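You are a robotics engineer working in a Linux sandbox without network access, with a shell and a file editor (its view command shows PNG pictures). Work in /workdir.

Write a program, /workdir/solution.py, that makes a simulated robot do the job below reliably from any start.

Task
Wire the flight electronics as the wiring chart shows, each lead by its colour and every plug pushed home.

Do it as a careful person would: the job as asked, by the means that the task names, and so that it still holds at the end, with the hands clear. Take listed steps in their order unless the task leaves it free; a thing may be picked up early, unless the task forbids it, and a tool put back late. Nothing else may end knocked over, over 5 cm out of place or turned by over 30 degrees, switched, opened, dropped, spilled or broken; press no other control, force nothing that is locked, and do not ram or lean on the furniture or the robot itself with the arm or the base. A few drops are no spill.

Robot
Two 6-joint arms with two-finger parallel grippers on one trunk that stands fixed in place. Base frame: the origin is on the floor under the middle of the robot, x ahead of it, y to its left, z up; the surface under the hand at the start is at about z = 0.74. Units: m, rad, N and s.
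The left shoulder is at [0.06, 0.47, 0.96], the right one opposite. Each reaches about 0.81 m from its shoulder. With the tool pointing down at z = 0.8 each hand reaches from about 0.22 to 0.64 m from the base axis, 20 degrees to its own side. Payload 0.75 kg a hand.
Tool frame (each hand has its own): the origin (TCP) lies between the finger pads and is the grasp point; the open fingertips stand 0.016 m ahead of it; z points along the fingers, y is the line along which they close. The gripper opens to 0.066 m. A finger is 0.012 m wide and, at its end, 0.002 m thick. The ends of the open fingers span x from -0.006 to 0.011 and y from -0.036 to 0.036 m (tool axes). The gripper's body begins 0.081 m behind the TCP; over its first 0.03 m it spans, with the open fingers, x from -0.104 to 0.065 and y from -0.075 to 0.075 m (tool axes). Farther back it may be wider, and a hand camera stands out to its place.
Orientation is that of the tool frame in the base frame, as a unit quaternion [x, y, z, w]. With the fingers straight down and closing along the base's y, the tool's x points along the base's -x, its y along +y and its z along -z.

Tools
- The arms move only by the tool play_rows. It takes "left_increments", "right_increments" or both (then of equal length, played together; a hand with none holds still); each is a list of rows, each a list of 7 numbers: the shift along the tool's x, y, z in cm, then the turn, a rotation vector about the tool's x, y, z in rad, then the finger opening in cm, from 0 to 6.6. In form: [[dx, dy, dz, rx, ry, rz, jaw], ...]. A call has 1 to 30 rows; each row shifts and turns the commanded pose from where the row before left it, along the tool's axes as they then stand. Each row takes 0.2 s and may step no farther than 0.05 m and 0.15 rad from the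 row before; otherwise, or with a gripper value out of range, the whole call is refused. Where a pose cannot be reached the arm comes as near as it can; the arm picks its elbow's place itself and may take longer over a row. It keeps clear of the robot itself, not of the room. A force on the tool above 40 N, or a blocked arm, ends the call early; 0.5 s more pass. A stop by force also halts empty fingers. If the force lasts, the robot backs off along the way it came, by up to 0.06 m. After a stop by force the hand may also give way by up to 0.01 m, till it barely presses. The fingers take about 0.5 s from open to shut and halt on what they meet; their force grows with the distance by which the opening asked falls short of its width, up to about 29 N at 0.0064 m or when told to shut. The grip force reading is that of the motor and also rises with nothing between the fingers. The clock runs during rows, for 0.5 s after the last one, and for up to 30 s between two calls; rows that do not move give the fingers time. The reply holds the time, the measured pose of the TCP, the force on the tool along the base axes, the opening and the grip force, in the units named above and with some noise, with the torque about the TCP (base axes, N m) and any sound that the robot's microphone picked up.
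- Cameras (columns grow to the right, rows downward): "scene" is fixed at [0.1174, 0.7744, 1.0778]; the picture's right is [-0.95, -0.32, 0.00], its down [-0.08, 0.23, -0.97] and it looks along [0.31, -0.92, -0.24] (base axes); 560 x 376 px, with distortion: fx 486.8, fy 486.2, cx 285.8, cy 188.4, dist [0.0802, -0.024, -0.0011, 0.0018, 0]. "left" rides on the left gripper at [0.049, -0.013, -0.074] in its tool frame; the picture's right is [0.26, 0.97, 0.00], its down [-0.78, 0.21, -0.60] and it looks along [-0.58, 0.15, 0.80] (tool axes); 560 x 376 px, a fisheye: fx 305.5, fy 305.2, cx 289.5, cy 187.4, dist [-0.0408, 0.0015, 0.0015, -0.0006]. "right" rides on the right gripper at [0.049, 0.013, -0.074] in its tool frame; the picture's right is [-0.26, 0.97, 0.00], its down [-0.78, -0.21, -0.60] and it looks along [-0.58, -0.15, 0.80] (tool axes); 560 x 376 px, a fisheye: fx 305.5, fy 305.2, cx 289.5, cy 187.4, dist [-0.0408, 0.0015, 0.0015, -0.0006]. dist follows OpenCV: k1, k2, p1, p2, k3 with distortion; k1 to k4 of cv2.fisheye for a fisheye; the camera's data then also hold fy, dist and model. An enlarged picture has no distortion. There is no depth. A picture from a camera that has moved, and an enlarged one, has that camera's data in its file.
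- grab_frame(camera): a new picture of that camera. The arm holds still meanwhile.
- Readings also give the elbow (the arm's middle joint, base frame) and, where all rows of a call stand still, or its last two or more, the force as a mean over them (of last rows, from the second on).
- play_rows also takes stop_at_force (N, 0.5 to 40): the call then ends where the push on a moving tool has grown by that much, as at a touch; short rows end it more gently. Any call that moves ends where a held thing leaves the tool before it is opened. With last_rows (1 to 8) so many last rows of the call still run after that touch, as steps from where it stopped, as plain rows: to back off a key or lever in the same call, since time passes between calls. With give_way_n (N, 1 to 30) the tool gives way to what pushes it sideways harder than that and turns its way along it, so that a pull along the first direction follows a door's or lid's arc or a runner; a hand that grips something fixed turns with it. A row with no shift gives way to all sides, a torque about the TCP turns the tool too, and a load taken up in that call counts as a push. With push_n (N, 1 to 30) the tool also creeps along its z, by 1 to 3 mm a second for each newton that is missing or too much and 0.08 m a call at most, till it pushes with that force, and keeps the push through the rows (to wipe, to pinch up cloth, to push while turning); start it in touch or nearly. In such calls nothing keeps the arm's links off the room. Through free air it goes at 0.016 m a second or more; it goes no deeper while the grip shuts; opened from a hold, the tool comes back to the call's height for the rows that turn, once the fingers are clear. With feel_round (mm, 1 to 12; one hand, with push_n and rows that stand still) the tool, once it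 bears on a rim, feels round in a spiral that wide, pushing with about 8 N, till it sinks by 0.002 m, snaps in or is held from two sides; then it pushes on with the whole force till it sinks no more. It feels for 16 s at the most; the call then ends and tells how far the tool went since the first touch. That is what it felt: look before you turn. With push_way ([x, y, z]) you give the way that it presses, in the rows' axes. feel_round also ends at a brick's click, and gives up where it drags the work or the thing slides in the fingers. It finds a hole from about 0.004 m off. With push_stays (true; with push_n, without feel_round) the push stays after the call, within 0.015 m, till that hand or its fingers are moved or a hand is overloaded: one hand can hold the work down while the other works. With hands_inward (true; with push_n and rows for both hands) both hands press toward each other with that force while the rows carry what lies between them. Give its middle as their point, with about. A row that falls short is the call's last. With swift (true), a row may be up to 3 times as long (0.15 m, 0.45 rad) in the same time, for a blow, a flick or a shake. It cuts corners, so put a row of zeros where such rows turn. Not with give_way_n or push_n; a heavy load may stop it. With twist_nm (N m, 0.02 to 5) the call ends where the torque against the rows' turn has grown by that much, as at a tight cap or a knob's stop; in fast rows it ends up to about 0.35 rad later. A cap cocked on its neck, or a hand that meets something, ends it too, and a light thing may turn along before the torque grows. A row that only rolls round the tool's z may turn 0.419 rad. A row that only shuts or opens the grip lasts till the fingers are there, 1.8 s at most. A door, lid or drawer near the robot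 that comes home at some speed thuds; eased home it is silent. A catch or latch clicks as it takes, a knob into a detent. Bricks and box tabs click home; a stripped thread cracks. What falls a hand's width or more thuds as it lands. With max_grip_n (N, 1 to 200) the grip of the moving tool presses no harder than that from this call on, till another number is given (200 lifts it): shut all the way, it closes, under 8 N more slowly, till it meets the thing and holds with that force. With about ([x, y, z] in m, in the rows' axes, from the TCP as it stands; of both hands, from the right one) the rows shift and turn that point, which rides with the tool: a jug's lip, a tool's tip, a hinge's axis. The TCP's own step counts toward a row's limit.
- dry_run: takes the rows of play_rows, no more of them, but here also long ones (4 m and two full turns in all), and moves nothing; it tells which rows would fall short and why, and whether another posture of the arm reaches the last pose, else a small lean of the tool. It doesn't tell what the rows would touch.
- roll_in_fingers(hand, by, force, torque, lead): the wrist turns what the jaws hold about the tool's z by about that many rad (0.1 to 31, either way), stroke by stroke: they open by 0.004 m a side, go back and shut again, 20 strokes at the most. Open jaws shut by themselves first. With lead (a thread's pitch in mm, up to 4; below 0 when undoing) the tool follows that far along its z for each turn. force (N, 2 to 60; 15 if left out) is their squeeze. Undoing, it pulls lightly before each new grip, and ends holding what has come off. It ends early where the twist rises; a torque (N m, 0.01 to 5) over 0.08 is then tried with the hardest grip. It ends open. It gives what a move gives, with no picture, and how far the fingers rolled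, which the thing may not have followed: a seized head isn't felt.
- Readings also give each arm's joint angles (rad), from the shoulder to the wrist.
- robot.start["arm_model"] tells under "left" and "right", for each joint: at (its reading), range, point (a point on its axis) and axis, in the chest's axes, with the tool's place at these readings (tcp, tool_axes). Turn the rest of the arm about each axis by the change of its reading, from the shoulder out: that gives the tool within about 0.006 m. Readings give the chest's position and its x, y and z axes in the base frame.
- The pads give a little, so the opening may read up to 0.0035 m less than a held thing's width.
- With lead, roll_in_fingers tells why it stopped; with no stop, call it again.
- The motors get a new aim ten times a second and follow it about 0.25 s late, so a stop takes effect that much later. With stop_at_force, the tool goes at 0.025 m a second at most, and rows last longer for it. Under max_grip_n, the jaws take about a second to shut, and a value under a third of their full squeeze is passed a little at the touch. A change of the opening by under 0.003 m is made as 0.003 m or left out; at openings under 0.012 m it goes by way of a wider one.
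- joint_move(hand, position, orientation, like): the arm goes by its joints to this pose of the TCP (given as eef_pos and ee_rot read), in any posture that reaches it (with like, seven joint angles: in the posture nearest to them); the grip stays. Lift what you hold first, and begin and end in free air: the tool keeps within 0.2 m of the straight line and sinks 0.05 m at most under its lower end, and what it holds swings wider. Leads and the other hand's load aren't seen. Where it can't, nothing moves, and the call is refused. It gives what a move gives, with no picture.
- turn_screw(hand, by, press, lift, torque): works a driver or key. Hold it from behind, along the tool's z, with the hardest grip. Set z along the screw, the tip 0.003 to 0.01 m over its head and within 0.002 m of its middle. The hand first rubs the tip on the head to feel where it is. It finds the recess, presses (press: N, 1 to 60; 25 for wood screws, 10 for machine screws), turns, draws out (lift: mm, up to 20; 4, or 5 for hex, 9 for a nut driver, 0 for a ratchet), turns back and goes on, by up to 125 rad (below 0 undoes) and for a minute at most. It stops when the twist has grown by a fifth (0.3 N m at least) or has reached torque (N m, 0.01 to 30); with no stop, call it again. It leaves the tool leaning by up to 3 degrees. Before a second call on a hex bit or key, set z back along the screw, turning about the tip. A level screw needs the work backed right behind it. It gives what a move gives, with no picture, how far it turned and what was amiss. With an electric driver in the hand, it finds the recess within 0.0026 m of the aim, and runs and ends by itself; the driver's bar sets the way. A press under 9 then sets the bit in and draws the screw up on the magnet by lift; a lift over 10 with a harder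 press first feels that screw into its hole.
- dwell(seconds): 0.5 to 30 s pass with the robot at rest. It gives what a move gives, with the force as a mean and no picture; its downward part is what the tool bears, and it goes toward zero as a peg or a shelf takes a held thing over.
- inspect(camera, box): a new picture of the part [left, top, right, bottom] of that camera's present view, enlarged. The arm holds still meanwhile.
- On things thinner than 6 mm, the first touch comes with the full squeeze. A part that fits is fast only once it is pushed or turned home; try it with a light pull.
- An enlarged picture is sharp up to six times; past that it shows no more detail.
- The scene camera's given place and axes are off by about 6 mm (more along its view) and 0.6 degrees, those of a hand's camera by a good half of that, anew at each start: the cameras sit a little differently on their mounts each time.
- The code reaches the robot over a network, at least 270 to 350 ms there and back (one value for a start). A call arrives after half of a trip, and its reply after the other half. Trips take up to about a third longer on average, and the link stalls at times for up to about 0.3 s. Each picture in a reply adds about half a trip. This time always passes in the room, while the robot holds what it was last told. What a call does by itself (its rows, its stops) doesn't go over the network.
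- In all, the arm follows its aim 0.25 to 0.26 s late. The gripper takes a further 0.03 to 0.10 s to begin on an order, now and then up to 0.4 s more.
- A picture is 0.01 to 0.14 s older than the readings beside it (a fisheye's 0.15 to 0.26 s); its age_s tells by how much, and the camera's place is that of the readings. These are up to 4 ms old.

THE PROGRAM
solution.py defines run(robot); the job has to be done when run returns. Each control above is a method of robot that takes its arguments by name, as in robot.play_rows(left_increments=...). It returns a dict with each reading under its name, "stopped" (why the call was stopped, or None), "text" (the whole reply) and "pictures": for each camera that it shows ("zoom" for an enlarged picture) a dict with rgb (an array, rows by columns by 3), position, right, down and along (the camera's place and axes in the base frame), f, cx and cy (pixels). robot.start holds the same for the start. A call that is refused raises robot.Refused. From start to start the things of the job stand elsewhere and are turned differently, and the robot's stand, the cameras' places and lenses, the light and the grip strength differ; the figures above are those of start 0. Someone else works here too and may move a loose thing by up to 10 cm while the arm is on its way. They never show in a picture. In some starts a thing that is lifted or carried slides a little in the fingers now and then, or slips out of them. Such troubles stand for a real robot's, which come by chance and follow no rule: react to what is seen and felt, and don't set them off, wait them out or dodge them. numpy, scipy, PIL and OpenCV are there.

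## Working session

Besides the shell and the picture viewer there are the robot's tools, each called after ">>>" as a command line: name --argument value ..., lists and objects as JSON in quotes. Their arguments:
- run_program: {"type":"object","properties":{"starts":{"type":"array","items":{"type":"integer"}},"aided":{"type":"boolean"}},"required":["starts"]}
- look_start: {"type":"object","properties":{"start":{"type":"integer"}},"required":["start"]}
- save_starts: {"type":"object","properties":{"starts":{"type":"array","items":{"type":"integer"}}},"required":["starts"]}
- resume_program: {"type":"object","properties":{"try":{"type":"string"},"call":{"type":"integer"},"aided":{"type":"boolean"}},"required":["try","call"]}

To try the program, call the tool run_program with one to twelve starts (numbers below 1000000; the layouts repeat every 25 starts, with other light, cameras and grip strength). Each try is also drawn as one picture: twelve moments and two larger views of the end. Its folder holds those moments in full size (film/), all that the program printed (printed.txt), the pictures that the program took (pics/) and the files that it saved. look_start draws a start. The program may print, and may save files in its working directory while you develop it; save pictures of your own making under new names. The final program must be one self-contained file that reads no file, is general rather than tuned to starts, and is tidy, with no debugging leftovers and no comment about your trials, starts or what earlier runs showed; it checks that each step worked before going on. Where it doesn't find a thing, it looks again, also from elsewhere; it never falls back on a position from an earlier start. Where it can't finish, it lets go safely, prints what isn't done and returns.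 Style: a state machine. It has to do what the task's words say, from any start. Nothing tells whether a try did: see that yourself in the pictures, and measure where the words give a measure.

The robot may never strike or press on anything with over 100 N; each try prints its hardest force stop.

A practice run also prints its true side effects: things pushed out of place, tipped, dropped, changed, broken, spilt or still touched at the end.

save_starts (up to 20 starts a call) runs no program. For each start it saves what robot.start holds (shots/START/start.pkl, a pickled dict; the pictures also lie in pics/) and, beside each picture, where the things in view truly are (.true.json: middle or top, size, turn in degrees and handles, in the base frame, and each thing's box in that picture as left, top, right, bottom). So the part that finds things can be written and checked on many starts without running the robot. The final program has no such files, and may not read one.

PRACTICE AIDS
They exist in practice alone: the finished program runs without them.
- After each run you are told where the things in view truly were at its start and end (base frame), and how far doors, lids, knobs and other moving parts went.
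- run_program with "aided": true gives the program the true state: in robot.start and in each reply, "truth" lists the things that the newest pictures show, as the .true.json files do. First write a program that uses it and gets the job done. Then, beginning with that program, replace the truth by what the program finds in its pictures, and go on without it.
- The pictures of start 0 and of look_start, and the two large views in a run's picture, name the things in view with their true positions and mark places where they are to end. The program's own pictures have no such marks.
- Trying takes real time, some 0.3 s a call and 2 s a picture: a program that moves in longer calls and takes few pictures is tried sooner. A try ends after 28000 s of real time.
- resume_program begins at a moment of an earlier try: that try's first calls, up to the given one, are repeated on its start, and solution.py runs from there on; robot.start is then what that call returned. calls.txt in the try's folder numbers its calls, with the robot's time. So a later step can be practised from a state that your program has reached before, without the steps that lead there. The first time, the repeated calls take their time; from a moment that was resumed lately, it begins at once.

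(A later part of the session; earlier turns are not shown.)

>>> run_program --starts '[1]'

```text
start 1: the program ran to its end; ended at 119 s after 75 calls; force stops 0; side effects: rig green lead a is still touched; picture: runs/017_start1/film.png
truly, at the start (base frame, m): green lead middle [0.329, 0.026, 0.743]; green plug middle [0.454, 0.081, 0.745], turned -76.0 degrees; green plug middle [0.441, 0.023, 0.746], turned -69.0 degrees; blue lead middle [0.386, 0.228, 0.742]; blue plug middle [0.508, 0.244, 0.745], turned -96.0 degrees; blue plug middle [0.503, 0.188, 0.745], turned -96.0 degrees; red lead middle [0.381, -0.145, 0.743]; red plug middle [0.503, -0.153, 0.746], turned -108.0 degrees; red plug middle [0.486, -0.206, 0.746], turned -108.0 degrees; yellow lead middle [0.392, -0.042, 0.743]; yellow plug middle [0.512, -0.013, 0.746], turned -86.0 degrees; yellow plug middle [0.517, -0.067, 0.746], turned -91.0 degrees; orange lead middle [0.346, -0.382, 0.742]; orange plug middle [0.467, -0.36, 0.746], turned -93.0 degrees; orange plug middle [0.465, -0.416, 0.746], turned -93.0 degrees; white lead middle [0.283, -0.205, 0.742]
truly, at the end (base frame, m): green lead middle [0.432, 0.115, 0.754]; green plug middle [0.543, 0.22, 0.771], turned -90.0 degrees; green plug middle [0.548, 0.048, 0.772], turned -90.0 degrees; blue lead middle [0.386, 0.228, 0.742]; blue plug middle [0.508, 0.244, 0.745], turned -96.0 degrees; blue plug middle [0.503, 0.188, 0.745], turned -96.0 degrees; red lead middle [0.381, -0.145, 0.743]; red plug middle [0.503, -0.153, 0.746], turned -108.0 degrees; red plug middle [0.486, -0.206, 0.746], turned -108.0 degrees; yellow lead middle [0.402, 0.004, 0.743]; yellow plug middle [0.512, -0.009, 0.746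], turned -120.0 degrees; yellow plug middle [0.517, -0.067, 0.746], turned -97.0 degrees; orange lead middle [0.346, -0.382, 0.742]; orange plug middle [0.467, -0.36, 0.746], turned -93.0 degrees; orange plug middle [0.465, -0.416, 0.746], turned -93.0 degrees; white lead middle [0.283, -0.205, 0.742]
self.rest, gone[0] * hand.bench[:3, 0]), force)
    ~~~~~~~~~~^^^^^^^^^^^^^^^^^^^^^^^^^^^^^^^^^^^^^^^^^^^^^^^^^^^^^^^^
  File "solution.py", line 858, in press
    self.play(line(self.aim, self.forward(joints + torques / STIFFNESS)[0], 0.01))
    ~~~~~~~~~^^^^^^^^^^^^^^^^^^^^^^^^^^^^^^^^^^^^^^^^^^^^^^^^^^^^^^^^^^^^^^^^^^^^^
  File "solution.py", line 726, in play
    self.read(self.robot.play_rows(**{self.side + "_increments": rows}, **options))
              ~~~~~~~~~~~~~~~~~~~~^^^^^^^^^^^^^^^^^^^^^^^^^^^^^^^^^^^^^^^^^^^^^^^^
  File "solution.py", line 1464, in f
    if s.n>=LIMIT: raise RuntimeError('call limit')
                   ^^^^^^^^^^^^^^^^^^^^^^^^^^^^^^^^
RuntimeError: call limit
```

```bash
cd /workdir; cat runs/017*/printed.txt | head -30; cut -c1-230 runs/017*/trace.txt | head -120
```

```text
self.rest, gone[0] * hand.bench[:3, 0]), force)
    ~~~~~~~~~~^^^^^^^^^^^^^^^^^^^^^^^^^^^^^^^^^^^^^^^^^^^^^^^^^^^^^^^^
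  File "solution.py", line 858, in press
    self.play(line(self.aim, self.forward(joints + torques / STIFFNESS)[0], 0.01))
    ~~~~~~~~~^^^^^^^^^^^^^^^^^^^^^^^^^^^^^^^^^^^^^^^^^^^^^^^^^^^^^^^^^^^^^^^^^^^^^
  File "solution.py", line 726, in play
    self.read(self.robot.play_rows(**{self.side + "_increments": rows}, **options))
              ~~~~~~~~~~~~~~~~~~~~^^^^^^^^^^^^^^^^^^^^^^^^^^^^^^^^^^^^^^^^^^^^^^^^
  File "solution.py", line 1464, in f
    if s.n>=LIMIT: raise RuntimeError('call limit')
                   ^^^^^^^^^^^^^^^^^^^^^^^^^^^^^^^^
RuntimeError: call limit

4 STATE survey
7 survey right 4.99 1.00 [44.4 7.6 -74.5 -25.7 -33.4 100.8]
10 survey right 2.45 1.00 [44.4 7.6 -74.5 -25.7 -33.4 100.8]
13 survey left 4.93 0.99 [54.1 -13.1 -76.3 -31.1 -24.0 72.5]
16 survey left 1.91 0.95 [54.1 -13.2 -76.5 -31.1 -24.0 72.5]
16 bench [563.6 -14.3 732.3 -0.0 -0.0 -0.9]
16 fix r 55.4 [4.9 -1.4 -1.4 3.6 -1.8 3.9] 4.99 1.00
16 fix r 29.1 [1.3 -1.1 -1.2 2.4 -0.5 5.3] 2.45 1.00
16 fix l 57.0 [-7.0 -0.4 -0.6 2.5 -0.9 -1.5] 4.91 0.99
16 fix l 29.3 [-0.7 1.6 3.1 2.3 -0.6 -2.5] 1.89 0.95
16 lying {'green': [(-124, 35, 20), (-108, 96, 10)], 'blue': [(-52, 262, 0), (-58, 204, -10)], 'red': [(-76, -192, -20), (-58, -140, -20)], 'yellow': [(-48, 1, 0), (-43, -53, 0)], 'orange': [(-94, -346, 0), (-95, -403, 0)], 'white
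16 STATE choose
16 ===== green FLIGHT COMPUTER RANGE
16 STATE find
19 fix l 25.7 [-5.0 1.3 1.6 3.0 -0.8 -1.8] 3.95 0.79
19 found [-107.7 42.9 5.0 -0.0 0.3 21.6] 1.00
19 STATE plan
19 rooms [30.0 30.0 30.0 30.0 30.0 30.0 30.0 30.0 30.0 30.0 30.0 30.0 24.5 30.0 18.0 30.0 13.5 30.0]
19 grasp left pitch 25 station 18 opening 25.2 aside 0.0 spare 19.9 
19 STATE pick
21 fix l 21.1 [-3.8 1.0 1.2 2.3 -0.6 -1.4] 0.20 0.27
21 hover [-102.5 42.2 15.8 -0.2 0.1 20.8] 0.96
23 gripped [-0.5 -3.1 1.5 0.1 0.0 -0.2] width 9.5
23 STATE carry
24 carried width 9.5
25 fix l 21.3 [-4.7 2.4 -2.1 3.6 0.4 -2.3] 0.25 1.00
25 held [-14.2 0.4 21.9 -0.0 -154.9 -0.4] 0.79 tip [-50.4 7.5 -4.8 -0.4 1.7 1.7]
25 STATE align
27 fix l 14.9 [-5.1 2.3 -4.6 3.0 0.3 -2.5] 0.60 0.92
27 held [-14.3 0.4 21.9 -0.0 -154.9 -0.4] 0.81 tip [-9.4 -1.7 -0.6 -0.5 -0.4 0.1]
27 STATE probe
28 poke [1.6 -0.3 -0.9 -0.4 -0.3 0.5] [-16.8 17.0 5.8]
29 probe [3.4 -0.0 -1.0 -0.4 -0.3 0.1] [-18.6 14.6 2.6]
29 STATE push
30 push 9 [6.3 -0.2 -1.1 -0.5 -0.3 -0.0] [-13.7 4.3 1.3]
31 push 13 [8.5 -0.6 -1.1 -0.7 -0.4 0.0] [-27.2 14.3 3.8]
32   TEXT t=53  heard: snap
32 push 17 [11.8 -0.3 -0.7 -0.6 -0.4 -0.3] [-23.8 9.7 -0.4]
34 fix l 10.4 [-5.2 2.2 -4.8 2.9 0.2 -2.4] 0.38 0.90
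34 held [-13.8 0.4 22.0 0.3 -154.1 -0.4] 0.63 tip [12.7 0.4 -0.6 -0.7 0.3 -0.3]
34 relaxed [13.3 0.5 -0.3 -0.9 -0.5 -0.0] True
34 STATE release
38 fix l 14.7 [-6.0 2.3 -5.5 2.3 -0.2 -2.3] 0.97 1.00
38 gap FLIGHT COMPUTER RANGE [(np.float64(-0.6), 0.84), (np.float64(-0.4), 0.85), (np.float64(-0.2), 0.86)] [0.2 0.1 -0.1 0.0 0.7 -0.2]
38 STATE choose
38 ===== green RANGE FINDER DATA
38 STATE find
40 fix l 25.2 [-7.0 -1.4 -2.2 1.5 -0.3 -2.5] 2.54 0.74
40 found [-92.5 99.4 3.1 0.0 0.0 -0.5] 1.00
40 STATE plan
40 rooms [30.0 30.0 30.0 30.0 30.0 30.0 30.0 30.0 30.0 30.0 30.0 30.0 30.0 30.0 30.0 30.0 30.0 30.0]
40 grasp left pitch 15 station 18 opening 25.2 aside 0.0 spare 19.9 
40 STATE pick
42 fix l 17.8 [-6.3 -0.8 -2.1 1.6 -0.3 -2.3] 0.00 0.00
42 hover [-93.3 96.1 7.5 -0.3 -0.3 -1.8] 0.92
44 gripped [-0.2 -4.4 3.1 -0.6 -0.4 -0.0] width 9.7
44 STATE carry
45 carried width 9.7
46 fix l 19.7 [-4.0 2.4 -2.5 1.1 0.5 -3.1] 0.41 1.00
46 held [-13.8 0.2 18.2 0.6 -164.1 -0.6] 0.78 tip [-46.8 5.6 4.1 -0.2 1.0 0.5]
46 STATE align
48 fix l 13.4 [-3.9 3.0 -3.6 0.7 0.1 -3.2] 0.62 0.89
48 held [-13.9 0.2 18.4 0.6 -164.0 -0.6] 0.79 tip [-9.5 -2.2 -0.1 -0.5 -0.2 -0.5]
48 STATE probe
49 poke [-1.3 -1.6 -1.6 -0.4 0.6 -0.2] [-17.3 8.5 5.5]
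50 probe [2.0 -0.8 -1.7 -0.6 0.1 -0.2] [-18.3 7.4 4.6]
52 fix l 8.9 [-3.5 3.1 -3.7 0.6 0.0 -3.1] 0.49 0.93
52 held [-14.1 0.3 17.4 0.1 -167.2 -0.5] 0.82 tip [2.2 -0.1 -0.0 -0.6 -3.1 0.2]
52 missed True
52 STATE align
54 fix l 9.8 [-3.4 3.4 -3.5 0.6 -0.3 -3.1] 0.63 0.91
54 held [-14.1 0.3 17.2 0.3 -167.9 -0.5] 0.81 tip [-8.8 -2.0 0.4 -0.4 -0.8 -0.4]
54 STATE probe
55 poke [0.4 -0.7 -0.1 -0.4 -0.4 -0.2] [-14.7 8.0 6.3]
56 probe [2.3 -0.7 -0.0 -0.4 -0.4 -0.4] [-17.4 5.9 3.9]
58 fix l 7.6 [-3.4 3.2 -3.8 0.5 -0.3 -3.1] 0.49 0.94
58 held [-14.2 0.3 17.0 0.2 -168.6 -0.5] 0.82 tip [2.5 -0.1 0.1 -0.4 -1.2 -0.2]
58 missed True
58 STATE align
60 fix l 8.2 [-3.8 3.4 -3.7 0.5 -0.4 -3.1] 0.64 0.87
60 held [-14.1 0.3 16.8 0.3 -169.4 -0.5] 0.79 tip [-10.1 -0.9 -0.1 -0.1 -0.8 -0.4]
60 STATE probe
61 poke [-1.2 -0.8 -1.2 -0.0 -0.2 -0.2] [-17.6 9.7 5.2]
62 probe [2.0 -0.5 -1.2 -0.2 -0.5 -0.0] [-16.7 5.5 3.1]
64 fix l 7.2 [-3.5 3.3 -3.7 0.3 -0.4 -3.1] 0.48 0.92
64 held [-14.2 0.3 16.1 0.0 -171.1 -0.5] 0.80 tip [2.3 -0.2 0.0 0.0 -2.3 0.2]
64 missed True
64 STATE align
66 fix l 8.3 [-3.5 3.5 -3.2 0.5 -0.7 -2.9] 0.66 0.91
66 held [-14.1 0.3 15.7 0.2 -172.2 -0.5] 0.78 tip [-9.9 -0.9 -0.1 -0.0 -0.9 -0.4]
66 STATE probe
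67 poke [1.1 -0.3 0.3 0.1 -0.5 -0.3] [-15.8 8.8 5.1]
68 probe [1.8 -0.2 0.2 0.2 -0.6 -0.5] [-17.5 6.0 2.0]
70 fix l 6.9 [-3.3 3.4 -3.3 0.3 -0.7 -3.0] 0.50 0.96
70 held [-14.3 0.3 15.8 0.3 -172.5 -0.5] 0.78 tip [2.2 -0.2 0.2 0.1 -1.0 -0.4]
70 missed True
70 STATE align
72 fix l 7.6 [-4.1 3.0 -3.2 0.4 -0.7 -3.0] 0.68 0.91
72 held [-14.2 0.3 15.4 0.3 -173.2 -0.5] 0.79 tip [-10.9 -0.4 -1.1 0.1 -0.6 0.0]
72 STATE probe
73 poke [0.6 -0.8 -0.2 0.2 -0.2 0.1] [-15.9 7.5 5.3]
74 probe [4.0 -0.8 -0.2 0.1 -0.3 -0.3] [-15.4 6.3 1.9]
74 STATE push
75 push 9 [5.9 -0.8 -0.2 0.1 -0.3 -0.1] [-23.1 7.4 1.6]
75 Traceback (most recent call last):
  File "solution.py", line 1484, in run
    try: final_run(REC)
         ~~~~~~~~~^^^^^
  File "solution.py", line 1443, in run
    Job(robot).run()
    ~~~~~~~~~~~~~~^^
  File "solution.py", line 1095, in run
    state = state()
  File "solution.py", line 1404, in push
    hand.press(shifted(self.rest, gone[0] * hand.bench[:3, 0]), force)
    ~~~~~~~~~~^^^^^^^^^^^^^^^^^^^^^^^^^^^^^^^^^^^^^^^^^^^^^^^^^^^^^^^^
  File "solution.py", line 858, in press
    self.play(line(self.aim, self.forward(joints + torques / STIFFNESS)[0], 0.01))
    ~~~~~~~~~^^^^^^^^^^^^^^^^^^^^^^^^^^^^^^^^^^^^^^^^^^^^^^^^^^^^^^^^^^^^^^^^^^^^^
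  File "solution.py", line 726, in play
```

```bash
cd /workdir && ls src runs && wc -l src/*.py && cat build.sh dev.py
```

```text
runs:
002_start1
004_start0
005_start0
006_start0
007_start0
008_start0
009_start0
010_start0
011_start0
012_start0
013_start0
014_start0
015_start0
016_start1
016_start10
016_start11
016_start12
016_start2
016_start3
016_start4
016_start5
016_start6
016_start7
016_start8
016_start9
017_start1

src:
a_geom.py
b_words.py
c_bench.py
d_plug.py
e_arm.py
f_hand.py
g_plan.py
h_job.py
  170 src/a_geom.py
   67 src/b_words.py
  193 src/c_bench.py
  215 src/d_plug.py
  118 src/e_arm.py
  157 src/f_hand.py
  133 src/g_plan.py
  390 src/h_job.py
 1443 total
#!/bin/bash
# build.sh -> lib.py + solution.py with dev wrapper;  build.sh final -> clean solution.py
cd /workdir
cat src/a_*.py src/[c-y]_*.py > tmp/body.py
cat src/[a-y]_*.py > lib.py; echo -e "\ndef note(*a): pass" >> lib.py
if [ "$1" == final ]; then cat src/[a-y]_*.py | grep -v '^ *note(' > solution.py
else cat src/[a-y]_*.py dev.py > solution.py; fi
python3 -m py_compile solution.py && rm -rf __pycache__

# ======== development wrapper ========
import pickle, time, io, glob, traceback
np.set_printoptions(suppress=True,precision=1,linewidth=250)
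LOG=[]; TRACE=io.StringIO(); REPLAY=None; REC=None; LIMIT=900
def fmt(x):
    if isinstance(x,np.ndarray):
        if x.shape==(4,4): x=np.r_[x[:3,3]*1000,turn_of(x[:3,:3])/DEG]
        elif x.shape==(6,) and np.abs(x[:3]).max()<0.3 and np.abs(x).max()<1: x=x*[1e3,1e3,1e3,57.3,57.3,57.3]
        return '['+' '.join('%.1f'%v for v in x.ravel())+']'
    return str(x)
def note(*a): print(REC.n if REC else 0,*map(fmt,a),file=TRACE)
class Rec:
    def __init__(s,r):
        s.r=r; s.n=0; s.Refused=r.Refused; s.start=r.start; s.old=[]
        if REPLAY:
            s.start,L=pickle.load(open(glob.glob('/workdir/runs/%s/log.pkl'%REPLAY[0])[0],'rb')); s.old=L[:REPLAY[1]]
        s.last=s.start
    def __getattr__(s,name):
        def f(**k):
            if s.n>=LIMIT: raise RuntimeError('call limit')
            if s.n<len(s.old):
                n0,k0,o,_=s.old[s.n]; assert n0==name,(s.n,n0,name)
                for key in k:
                    if key.endswith('increments') and (np.shape(k[key])!=np.shape(k0.get(key)) or not np.allclose(k[key],k0[key],atol=2e-3)): note('REPLAY DIFFERS')
                k=k0
            else: o=getattr(s.r,name)(**k)
            s.n+=1
            if 'clock' in o:
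                s.last=o
                extra=[l for l in o['text'].split('\n') if not l.startswith(('left','right','chest','clock','stops so'))]
                if extra or o['stopped']: note('  TEXT t=%.0f'%o['clock'],o['stopped'] or '',' / '.join(extra)[:260])
            LOG.append((name,k,o,s.last))
            return o
        return f
    def save(s): pickle.dump((s.start,LOG),open('log.pkl','wb')); open('trace.txt','w').write(TRACE.getvalue())
final_run=run
def run(robot):
    global REC
    REC=Rec(robot)
    try: final_run(REC)
    except Exception: print(traceback.format_exc()[-700:]); note(traceback.format_exc())
    finally: REC.save()
```

```bash
cd /workdir && cat src/a_geom.py src/c_bench.py
```

```text
import cv2
import numpy as np
from scipy.spatial.transform import Rotation

MM = 0.001
DEG = np.pi / 180
EX, EY, EZ = np.eye(3)


# ---------------------------------------------------------------------------------------------
# Geometry. A pose is a 4 x 4 matrix; a step is (shift, turn) in the outer frame's axes.
# ---------------------------------------------------------------------------------------------

def turn(vector):
    return cv2.Rodrigues(np.asarray(vector, float).reshape(3))[0]


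def turn_of(matrix):
    return Rotation.from_matrix(matrix).as_rotvec()


def pose(place=(0, 0, 0), axes=None):
    out = np.eye(4)
    out[:3, 3] = place
    if axes is not None:
        out[:3, :3] = axes
    return out


def inverse(frame):
    return pose(-frame[:3, :3].T @ frame[:3, 3], frame[:3, :3].T)


def apply(frame, points):
    return points @ frame[:3, :3].T + frame[:3, 3]


def stepped(frame, step):
    return pose(frame[:3, 3] + step[:3], turn(step[3:6]) @ frame[:3, :3])


def shifted(frame, shift):
    return pose(frame[:3, 3] + shift, frame[:3, :3])


def step_between(first, second):
    return np.r_[second[:3, 3] - first[:3, 3], turn_of(second[:3, :3] @ first[:3, :3].T)]


def square(matrix):
    return Rotation.from_matrix(np.array(matrix, float)).as_matrix()


def unit(vectors):
    return vectors / (np.linalg.norm(vectors, axis=-1, keepdims=True) + 1e-12)


def heading(direction):
    return np.arctan2(direction[1], direction[0])


def wrapped(angle):
    return (angle + np.pi) % (2 * np.pi) - np.pi


def spread(shift, angle):
    """Covariance of a pose that is good to about this shift and this angle."""
    return np.diag(np.r_[np.broadcast_to(shift, 3), np.broadcast_to(angle, 3)] ** 2)


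def sample(image, pixels):
    """Image values at an array of (column, row) places."""
    shape = pixels.shape[:-1]
    grid = pixels.astype(np.float32).reshape(-1, shape[-1], 2)
    return cv2.remap(image, grid, None, cv2.INTER_LINEAR).reshape(shape + image.shape[2:])


def crest(values):
    """Place (between samples) and height of the highest value in each row."""
    rows = np.arange(len(values))
    at = 1 + np.argmax(values[:, 1:-1], axis=1)
    before, top, after = values[rows, at - 1], values[rows, at], values[rows, at + 1]
    bend = np.minimum(before + after - 2 * top, -1e-9)
    is_crest = (top >= before) & (top >= after)
    return at + np.clip((before - after) / (2 * bend), -1, 1), np.where(is_crest, top, 0)


def edge_matches(grey, seen, cells, normals, size):
    """How well edges at these (row, column) cells, with normals toward the light, fit at each shift."""
    slopes = np.dstack(np.gradient(cv2.GaussianBlur(grey, (0, 0), 1.0))) * seen[..., None]
    slopes /= np.sqrt((slopes ** 2).sum(axis=2, keepdims=True) + 0.12 ** 2)
    model = np.zeros((*size, 2), np.float32)
    np.add.at(model, tuple(np.round(cells).astype(int).T), normals / np.linalg.norm(normals, axis=1).sum())
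    return cv2.matchTemplate(slopes.astype(np.float32), model, cv2.TM_CCORR)


def highest(scores):
    return np.array(np.unravel_index(np.argmax(scores), scores.shape))


class Picture:
    """A hand camera's picture, plain or enlarged.

    `read` is the camera's pose as the arm reads it; `camera` is its best known pose at the bench.
    """

    def __init__(self, data):
        self.rgb = np.asarray(data["rgb"], np.float32)
        self.grey = np.sqrt(self.rgb.mean(axis=2) + 6)
        self.size = np.array(self.grey.shape[::-1])
        self.focal = np.array([data["f"], data.get("fy", data["f"])], float)
        self.centre = np.array([data["cx"], data["cy"]], float)
        self.fisheye = np.array(data["dist"], float) if data.get("model") == "fisheye" else None
        axes = np.array([data["right"], data["down"], data["along"]], float).T
        self.read = pose(data["position"], square(axes))
        self.hidden = np.zeros(self.grey.shape, np.uint8)
        self.camera = self.mat = None

    def project(self, points):
        """Pixels of points given in the camera's frame."""
        if self.fisheye is None:
            flat = points[..., :2] / np.maximum(points[..., 2:], 1e-4)
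        else:
            radius = np.hypot(points[..., 0], points[..., 1]) + 1e-12
            angle = np.arctan2(radius, points[..., 2])
            bent = angle * np.polyval(np.r_[self.fisheye[::-1], 1], np.minimum(angle, 1.4) ** 2)
            flat = points[..., :2] * (bent / radius)[..., None]
        return flat * self.focal + self.centre

    def rays(self, pixels):
        """Unit directions, in the camera's frame, of these pixels."""
        flat = (np.asarray(pixels, float) - self.centre) / self.focal
        if self.fisheye is None:
            return unit(np.concatenate([flat, np.ones(flat.shape[:-1] + (1,))], axis=-1))
        bent = np.linalg.norm(flat, axis=-1, keepdims=True) + 1e-12
        angle = bent
        for _ in range(6):
            angle = bent / np.polyval(np.r_[self.fisheye[::-1], 1], angle ** 2)
        return np.concatenate([flat / bent * np.sin(angle), np.cos(angle)], axis=-1)

    def shows(self, pixels, margin=2):
        inside = np.all((pixels > margin) & (pixels < self.size - 1 - margin), axis=-1)
        if self.fisheye is not None:
            inside &= np.linalg.norm((pixels - self.centre) / self.focal, axis=-1) < 0.98
        return inside

    def hide(self, points, margin=0.0, rank=1):
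        """Marks the hull of these points (camera frame) as covered; nearer covers have a higher rank."""
        hull = cv2.convexHull(np.round(self.project(points)).astype(np.int32))
        width = int(2 * margin * self.focal[0] / np.linalg.norm(points.mean(axis=0))) + 1
        cover = cv2.polylines(cv2.fillConvexPoly(np.zeros_like(self.hidden), hull, rank), [hull], True, rank, width)
        self.hidden = np.maximum(self.hidden, cover)

    def shows_freely(self, pixels, margin=2, rank=0):
        return self.shows(pixels, margin) & (sample(self.hidden, pixels) <= rank)


def fit_pose(residuals, start, prior, covariance, scale, rounds=3):
    """Robust least squares for a pose. Returns it, its covariance and the residuals' weights."""
    frame, information = start, np.linalg.inv(covariance)
    for _ in range(rounds):
        now = residuals(frame)
        slopes = np.stack([(residuals(stepped(frame, s)) - now) / 1e-6 for s in np.eye(6) * 1e-6], 1)
        weights = 1 / (1 + (now / scale) ** 2) ** 2
        normal = slopes.T @ (slopes * weights[:, None]) + information
        pull = slopes.T @ (weights * now) + information @ step_between(prior, frame)
        frame = stepped(frame, -np.linalg.solve(normal, pull))
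    return frame, np.linalg.inv(normal), weights


# ---------------------------------------------------------------------------------------------
# The row of units. Bench frame: x into the units' fronts, y to the left, z up from the mat.
# ---------------------------------------------------------------------------------------------

SOCKET_HEIGHT = 32 * MM
LABEL_HEIGHT = 51 * MM
SOCKET_PROUD = 0.5 * MM
UNIT_HEIGHT = 60 * MM

# Mouth of each kind of socket: width and height in mm, and whether it is round.
MOUTHS = {"jack": (4.4, 4.4, True), "barrel": (6.5, 6.5, True), "flat": (13.4, 5.6, False),
          "square": (13.1, 9.1, False), "video": (15.2, 5.6, False)}

# Each unit: the colour of its case, and whether its print is lighter than the case.
UNITS = {"RANGE FINDER": ((200, 200, 195), False), "POSITIONING UNIT": ((190, 135, 25), False),
         "FLIGHT COMPUTER": ((40, 44, 55), True), "POWER MODULE": ((150, 35, 40), True),
         "VIDEO RADIO": ((65, 100, 85), True), "SURVEY CAMERA": ((115, 118, 130), True)}


def outlines(word):
    """The closed outlines of a word in m, each with the ink on its left."""
    return [np.array([point.split(",") for point in part.split()], float) * 0.1 * MM
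            for part in WORDS[word].split("|")]


def along_outline(corners, spacing, closed=True):
    """Points along an outline, clear of sharp corners, and the normals to its left."""
    sides = np.diff(np.vstack([corners, corners[:1]]) if closed else corners, axis=0)
    points, normals = [], []
    for corner, side in zip(corners, sides):
        length = np.linalg.norm(side)
        count = max(1, int(length / spacing))
        for share in (np.arange(count) + 0.5) / count:
            points.append(corner + share * side)
            normals.append(np.array([-side[1], side[0]]) / length)
    return np.array(points), np.array(normals)


class Port:
    """A labelled socket. Its edges are points on the front, with normals toward the light side."""

    def __init__(self, owner, word, kind, y):
        self.owner, self.word, self.kind = owner, word, kind
        self.name = f"{owner} {word}"
        self.place = np.array([0, y * MM, SOCKET_HEIGHT])
        width, height, is_round = MOUTHS[kind]
        if is_round:
            angles = np.arange(20) * np.pi / 10
            mouth = np.c_[np.cos(angles), np.sin(angles)]
        else:
            mouth = np.array([[-1, -1], [1, -1], [1, 1], [-1, 1]])
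        rim, inward = along_outline(mouth * [width, height] * MM / 2, 0.7 * MM)
        letters = [along_outline(part, 0.9 * MM) for part in outlines(word)]
        ink = np.vstack([part[0] for part in letters])
        toward_ink = np.vstack([part[1] for part in letters])
        flat = np.vstack([rim + [0, SOCKET_HEIGHT], ink + [0, LABEL_HEIGHT]])
        normals = np.vstack([-inward, toward_ink if UNITS[owner][1] else -toward_ink])
        self.points = np.c_[np.zeros(len(flat)), y * MM - flat[:, 0], flat[:, 1]]
        self.normals = np.c_[np.zeros(len(flat)), -normals[:, 0], normals[:, 1]]
        self.on_socket = np.arange(len(flat)) < len(rim)
        self.points[self.on_socket, 0] = -SOCKET_PROUD


PORTS = {port.name: port for port in (
    Port("RANGE FINDER", "DATA", "jack", 237.16),
    Port("POSITIONING UNIT", "DATA", "flat", 146.73),
    Port("FLIGHT COMPUTER", "RANGE", "jack", 63.43),
    Port("FLIGHT COMPUTER", "GPS", "flat", 21.14),
    Port("FLIGHT COMPUTER", "POWER", "barrel", -21.14),
    Port("FLIGHT COMPUTER", "LINK", "square", -63.43),
    Port("POWER MODULE", "5 V", "barrel", -138.0),
    Port("POWER MODULE", "12 V", "barrel", -182.16),
    Port("VIDEO RADIO", "POWER", "barrel", -257.73),
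    Port("VIDEO RADIO", "LINK", "square", -301.02),
    Port("VIDEO RADIO", "VIDEO", "video", -344.34),
    Port("SURVEY CAMERA", "VIDEO", "video", -431.9))}


class Fix:
    """Where a picture was taken from, in the bench frame.

    `support` counts the labels that match, in parts; `quality` is the share of the edges in sight that match.
    """

    def __init__(self, camera, covariance, support=0.0, quality=0.0):
        self.camera, self.covariance, self.support, self.quality = camera, covariance, support, quality
        self.is_sound = support > 0.25 and quality > 0.55


def ports_in_view(picture, camera, margin=0.0):
    seen = []
    for port in PORTS.values():
        corners = port.place + [[0, a, b] for a in (-0.012 - margin, 0, 0.012 + margin)
                                for b in (-margin, 0.02 + margin)]
        local = apply(inverse(camera), corners)
        facing = -camera[0, 3] / np.linalg.norm(local.mean(axis=0))
        detail = picture.focal[0] * MM / np.linalg.norm(local.mean(axis=0))
        if picture.shows(picture.project(local)).any() and facing > 0.3 and detail * facing > 0.55:
            seen.append(port)
    return seen


def port_scores(picture, camera, port, reach, cell):
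    """How well the port's edges match at each shift in the plane of the fronts."""
    margin = int(round(reach / cell))
    columns, rows = int(0.040 / cell), int(0.033 / cell)
    left, top = port.place[1] + 0.020, LABEL_HEIGHT + 0.007
    y, z = np.meshgrid(left - (np.arange(columns + 2 * margin) - margin) * cell,
                       top - (np.arange(rows + 2 * margin) - margin) * cell)
    pixels = picture.project(apply(inverse(camera), np.stack([0 * y, y, z], axis=-1)))
    cells = (np.array([top, left]) - port.points[:, [2, 1]]) / cell
    normals = -port.normals[:, [2, 1]] * np.where(port.on_socket, 2.0, 1.0)[:, None]
    return edge_matches(sample(picture.grey, pixels), picture.shows_freely(pixels, 6), cells, normals, (rows, columns))


def roughly_placed(picture, camera, covariance, reach, slack):
    """Corrects a camera pose by the shift at which the ports in view match best."""
    ports = ports_in_view(picture, camera, reach / 2)
    if not ports:
        return camera, 0.0
    cell = 0.4 * MM if reach < 0.015 else 0.6 * MM
    maps = [port_scores(picture, camera, port, reach, cell) for port in ports]
    give = int(round(slack / cell))
    window = np.ones((2 * give + 1, 2 * give + 1), np.uint8)
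    total = sum(np.maximum(cv2.dilate(scores, window), 0) ** 2 for scores in maps)
    row, column = highest(total)
    near = np.zeros(total.shape, bool)
    near[max(row - give, 0):row + give + 1, max(column - give, 0):column + give + 1] = True
    best = [np.max(scores[near]) for scores in maps]
    points, pixels = [], []
    for port, scores, score in zip(ports, maps, best):
        if score >= max(0.09, 0.55 * max(best)):
            down, right = (highest(np.where(near, scores, -1)) - total.shape[0] // 2) * cell
            points.append(port.place + [0, 0, 0.012])
            pixels.append(picture.project(apply(inverse(camera), points[-1] - [0, right, down])))
    if not points:
        return camera, 0.0
    points, pixels = np.array(points), np.array(pixels)
    sigma = 0.4 * MM * picture.focal[0] / np.linalg.norm(points - camera[:3, 3], axis=1)[:, None]

    def residuals(frame):
        return ((picture.project(apply(inverse(frame), points)) - pixels) / sigma).ravel()

    placed = fit_pose(residuals, camera, camera, covariance, 1e3)[0]
    return fit_pose(residuals, placed, camera, covariance, 4.0)[0], float(np.sqrt(total.max()))


def finely_placed(picture, camera, prior, covariance):
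    """Fits the camera pose to the edges of the labels and sockets."""
    fix = Fix(prior, covariance)
    for reach in np.array([1.3, 1.0, 0.7, 0.5]) * MM:
        ports = ports_in_view(picture, camera)
        if not ports:
            return fix
        points = np.vstack([port.points for port in ports])
        normals = np.vstack([port.normals for port in ports])
        view = inverse(camera)
        middle = picture.project(apply(view, points))
        ahead = picture.project(apply(view, points + MM * np.cross(EX, normals))) - middle
        across = unit(ahead[:, ::-1] * [1, -1])
        gain = ((picture.project(apply(view, points + MM * normals)) - middle) * across).sum(axis=1)
        across, gain = across * np.sign(gain)[:, None], np.abs(gain)
        stride = np.maximum(gain * reach / MM, 1.5) / 4
        lines = middle[:, None] + (stride[:, None] * np.arange(-6, 7))[..., None] * across[:, None]
        profiles = sample(picture.grey, lines)
        at, height = crest(profiles[:, 2:] - profiles[:, :-2])
        in_sight = picture.shows_freely(lines).all(axis=1)
        found = in_sight & (height / stride * np.sqrt(gain) > 0.45)
        if found.sum() < 15:
            return fix
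        edges = middle + ((at - 5) * stride)[:, None] * across
        sigma = 2 * np.hypot(0.45, 0.1 * gain)

        def residuals(frame):
            offsets = picture.project(apply(inverse(frame), points[found])) - edges[found]
            return (offsets * across[found]).sum(axis=1) / sigma[found]

        camera, fitted, _ = fit_pose(residuals, camera, prior, covariance, 2.5 * reach / MM, 2)
    found[found] = np.abs(residuals(camera)) < 0.8
    hits = np.split(found, np.cumsum([len(port.points) for port in ports])[:-1])
    return Fix(camera, fitted, sum(hit.mean() for hit in hits), found.sum() / in_sight.sum())


def locate(picture, prior, covariance, reach=0.008):
    """The camera's pose in the bench frame, from a picture and a guess good to about `reach`."""
    camera, score = roughly_placed(picture, prior, covariance, reach, reach / 4)
    if score == 0:
        return Fix(prior, covariance)
    if reach > 0.005:
        camera = roughly_placed(picture, camera, covariance, 0.004, 0.0025)[0]
    return finely_placed(picture, camera, prior, covariance)
```

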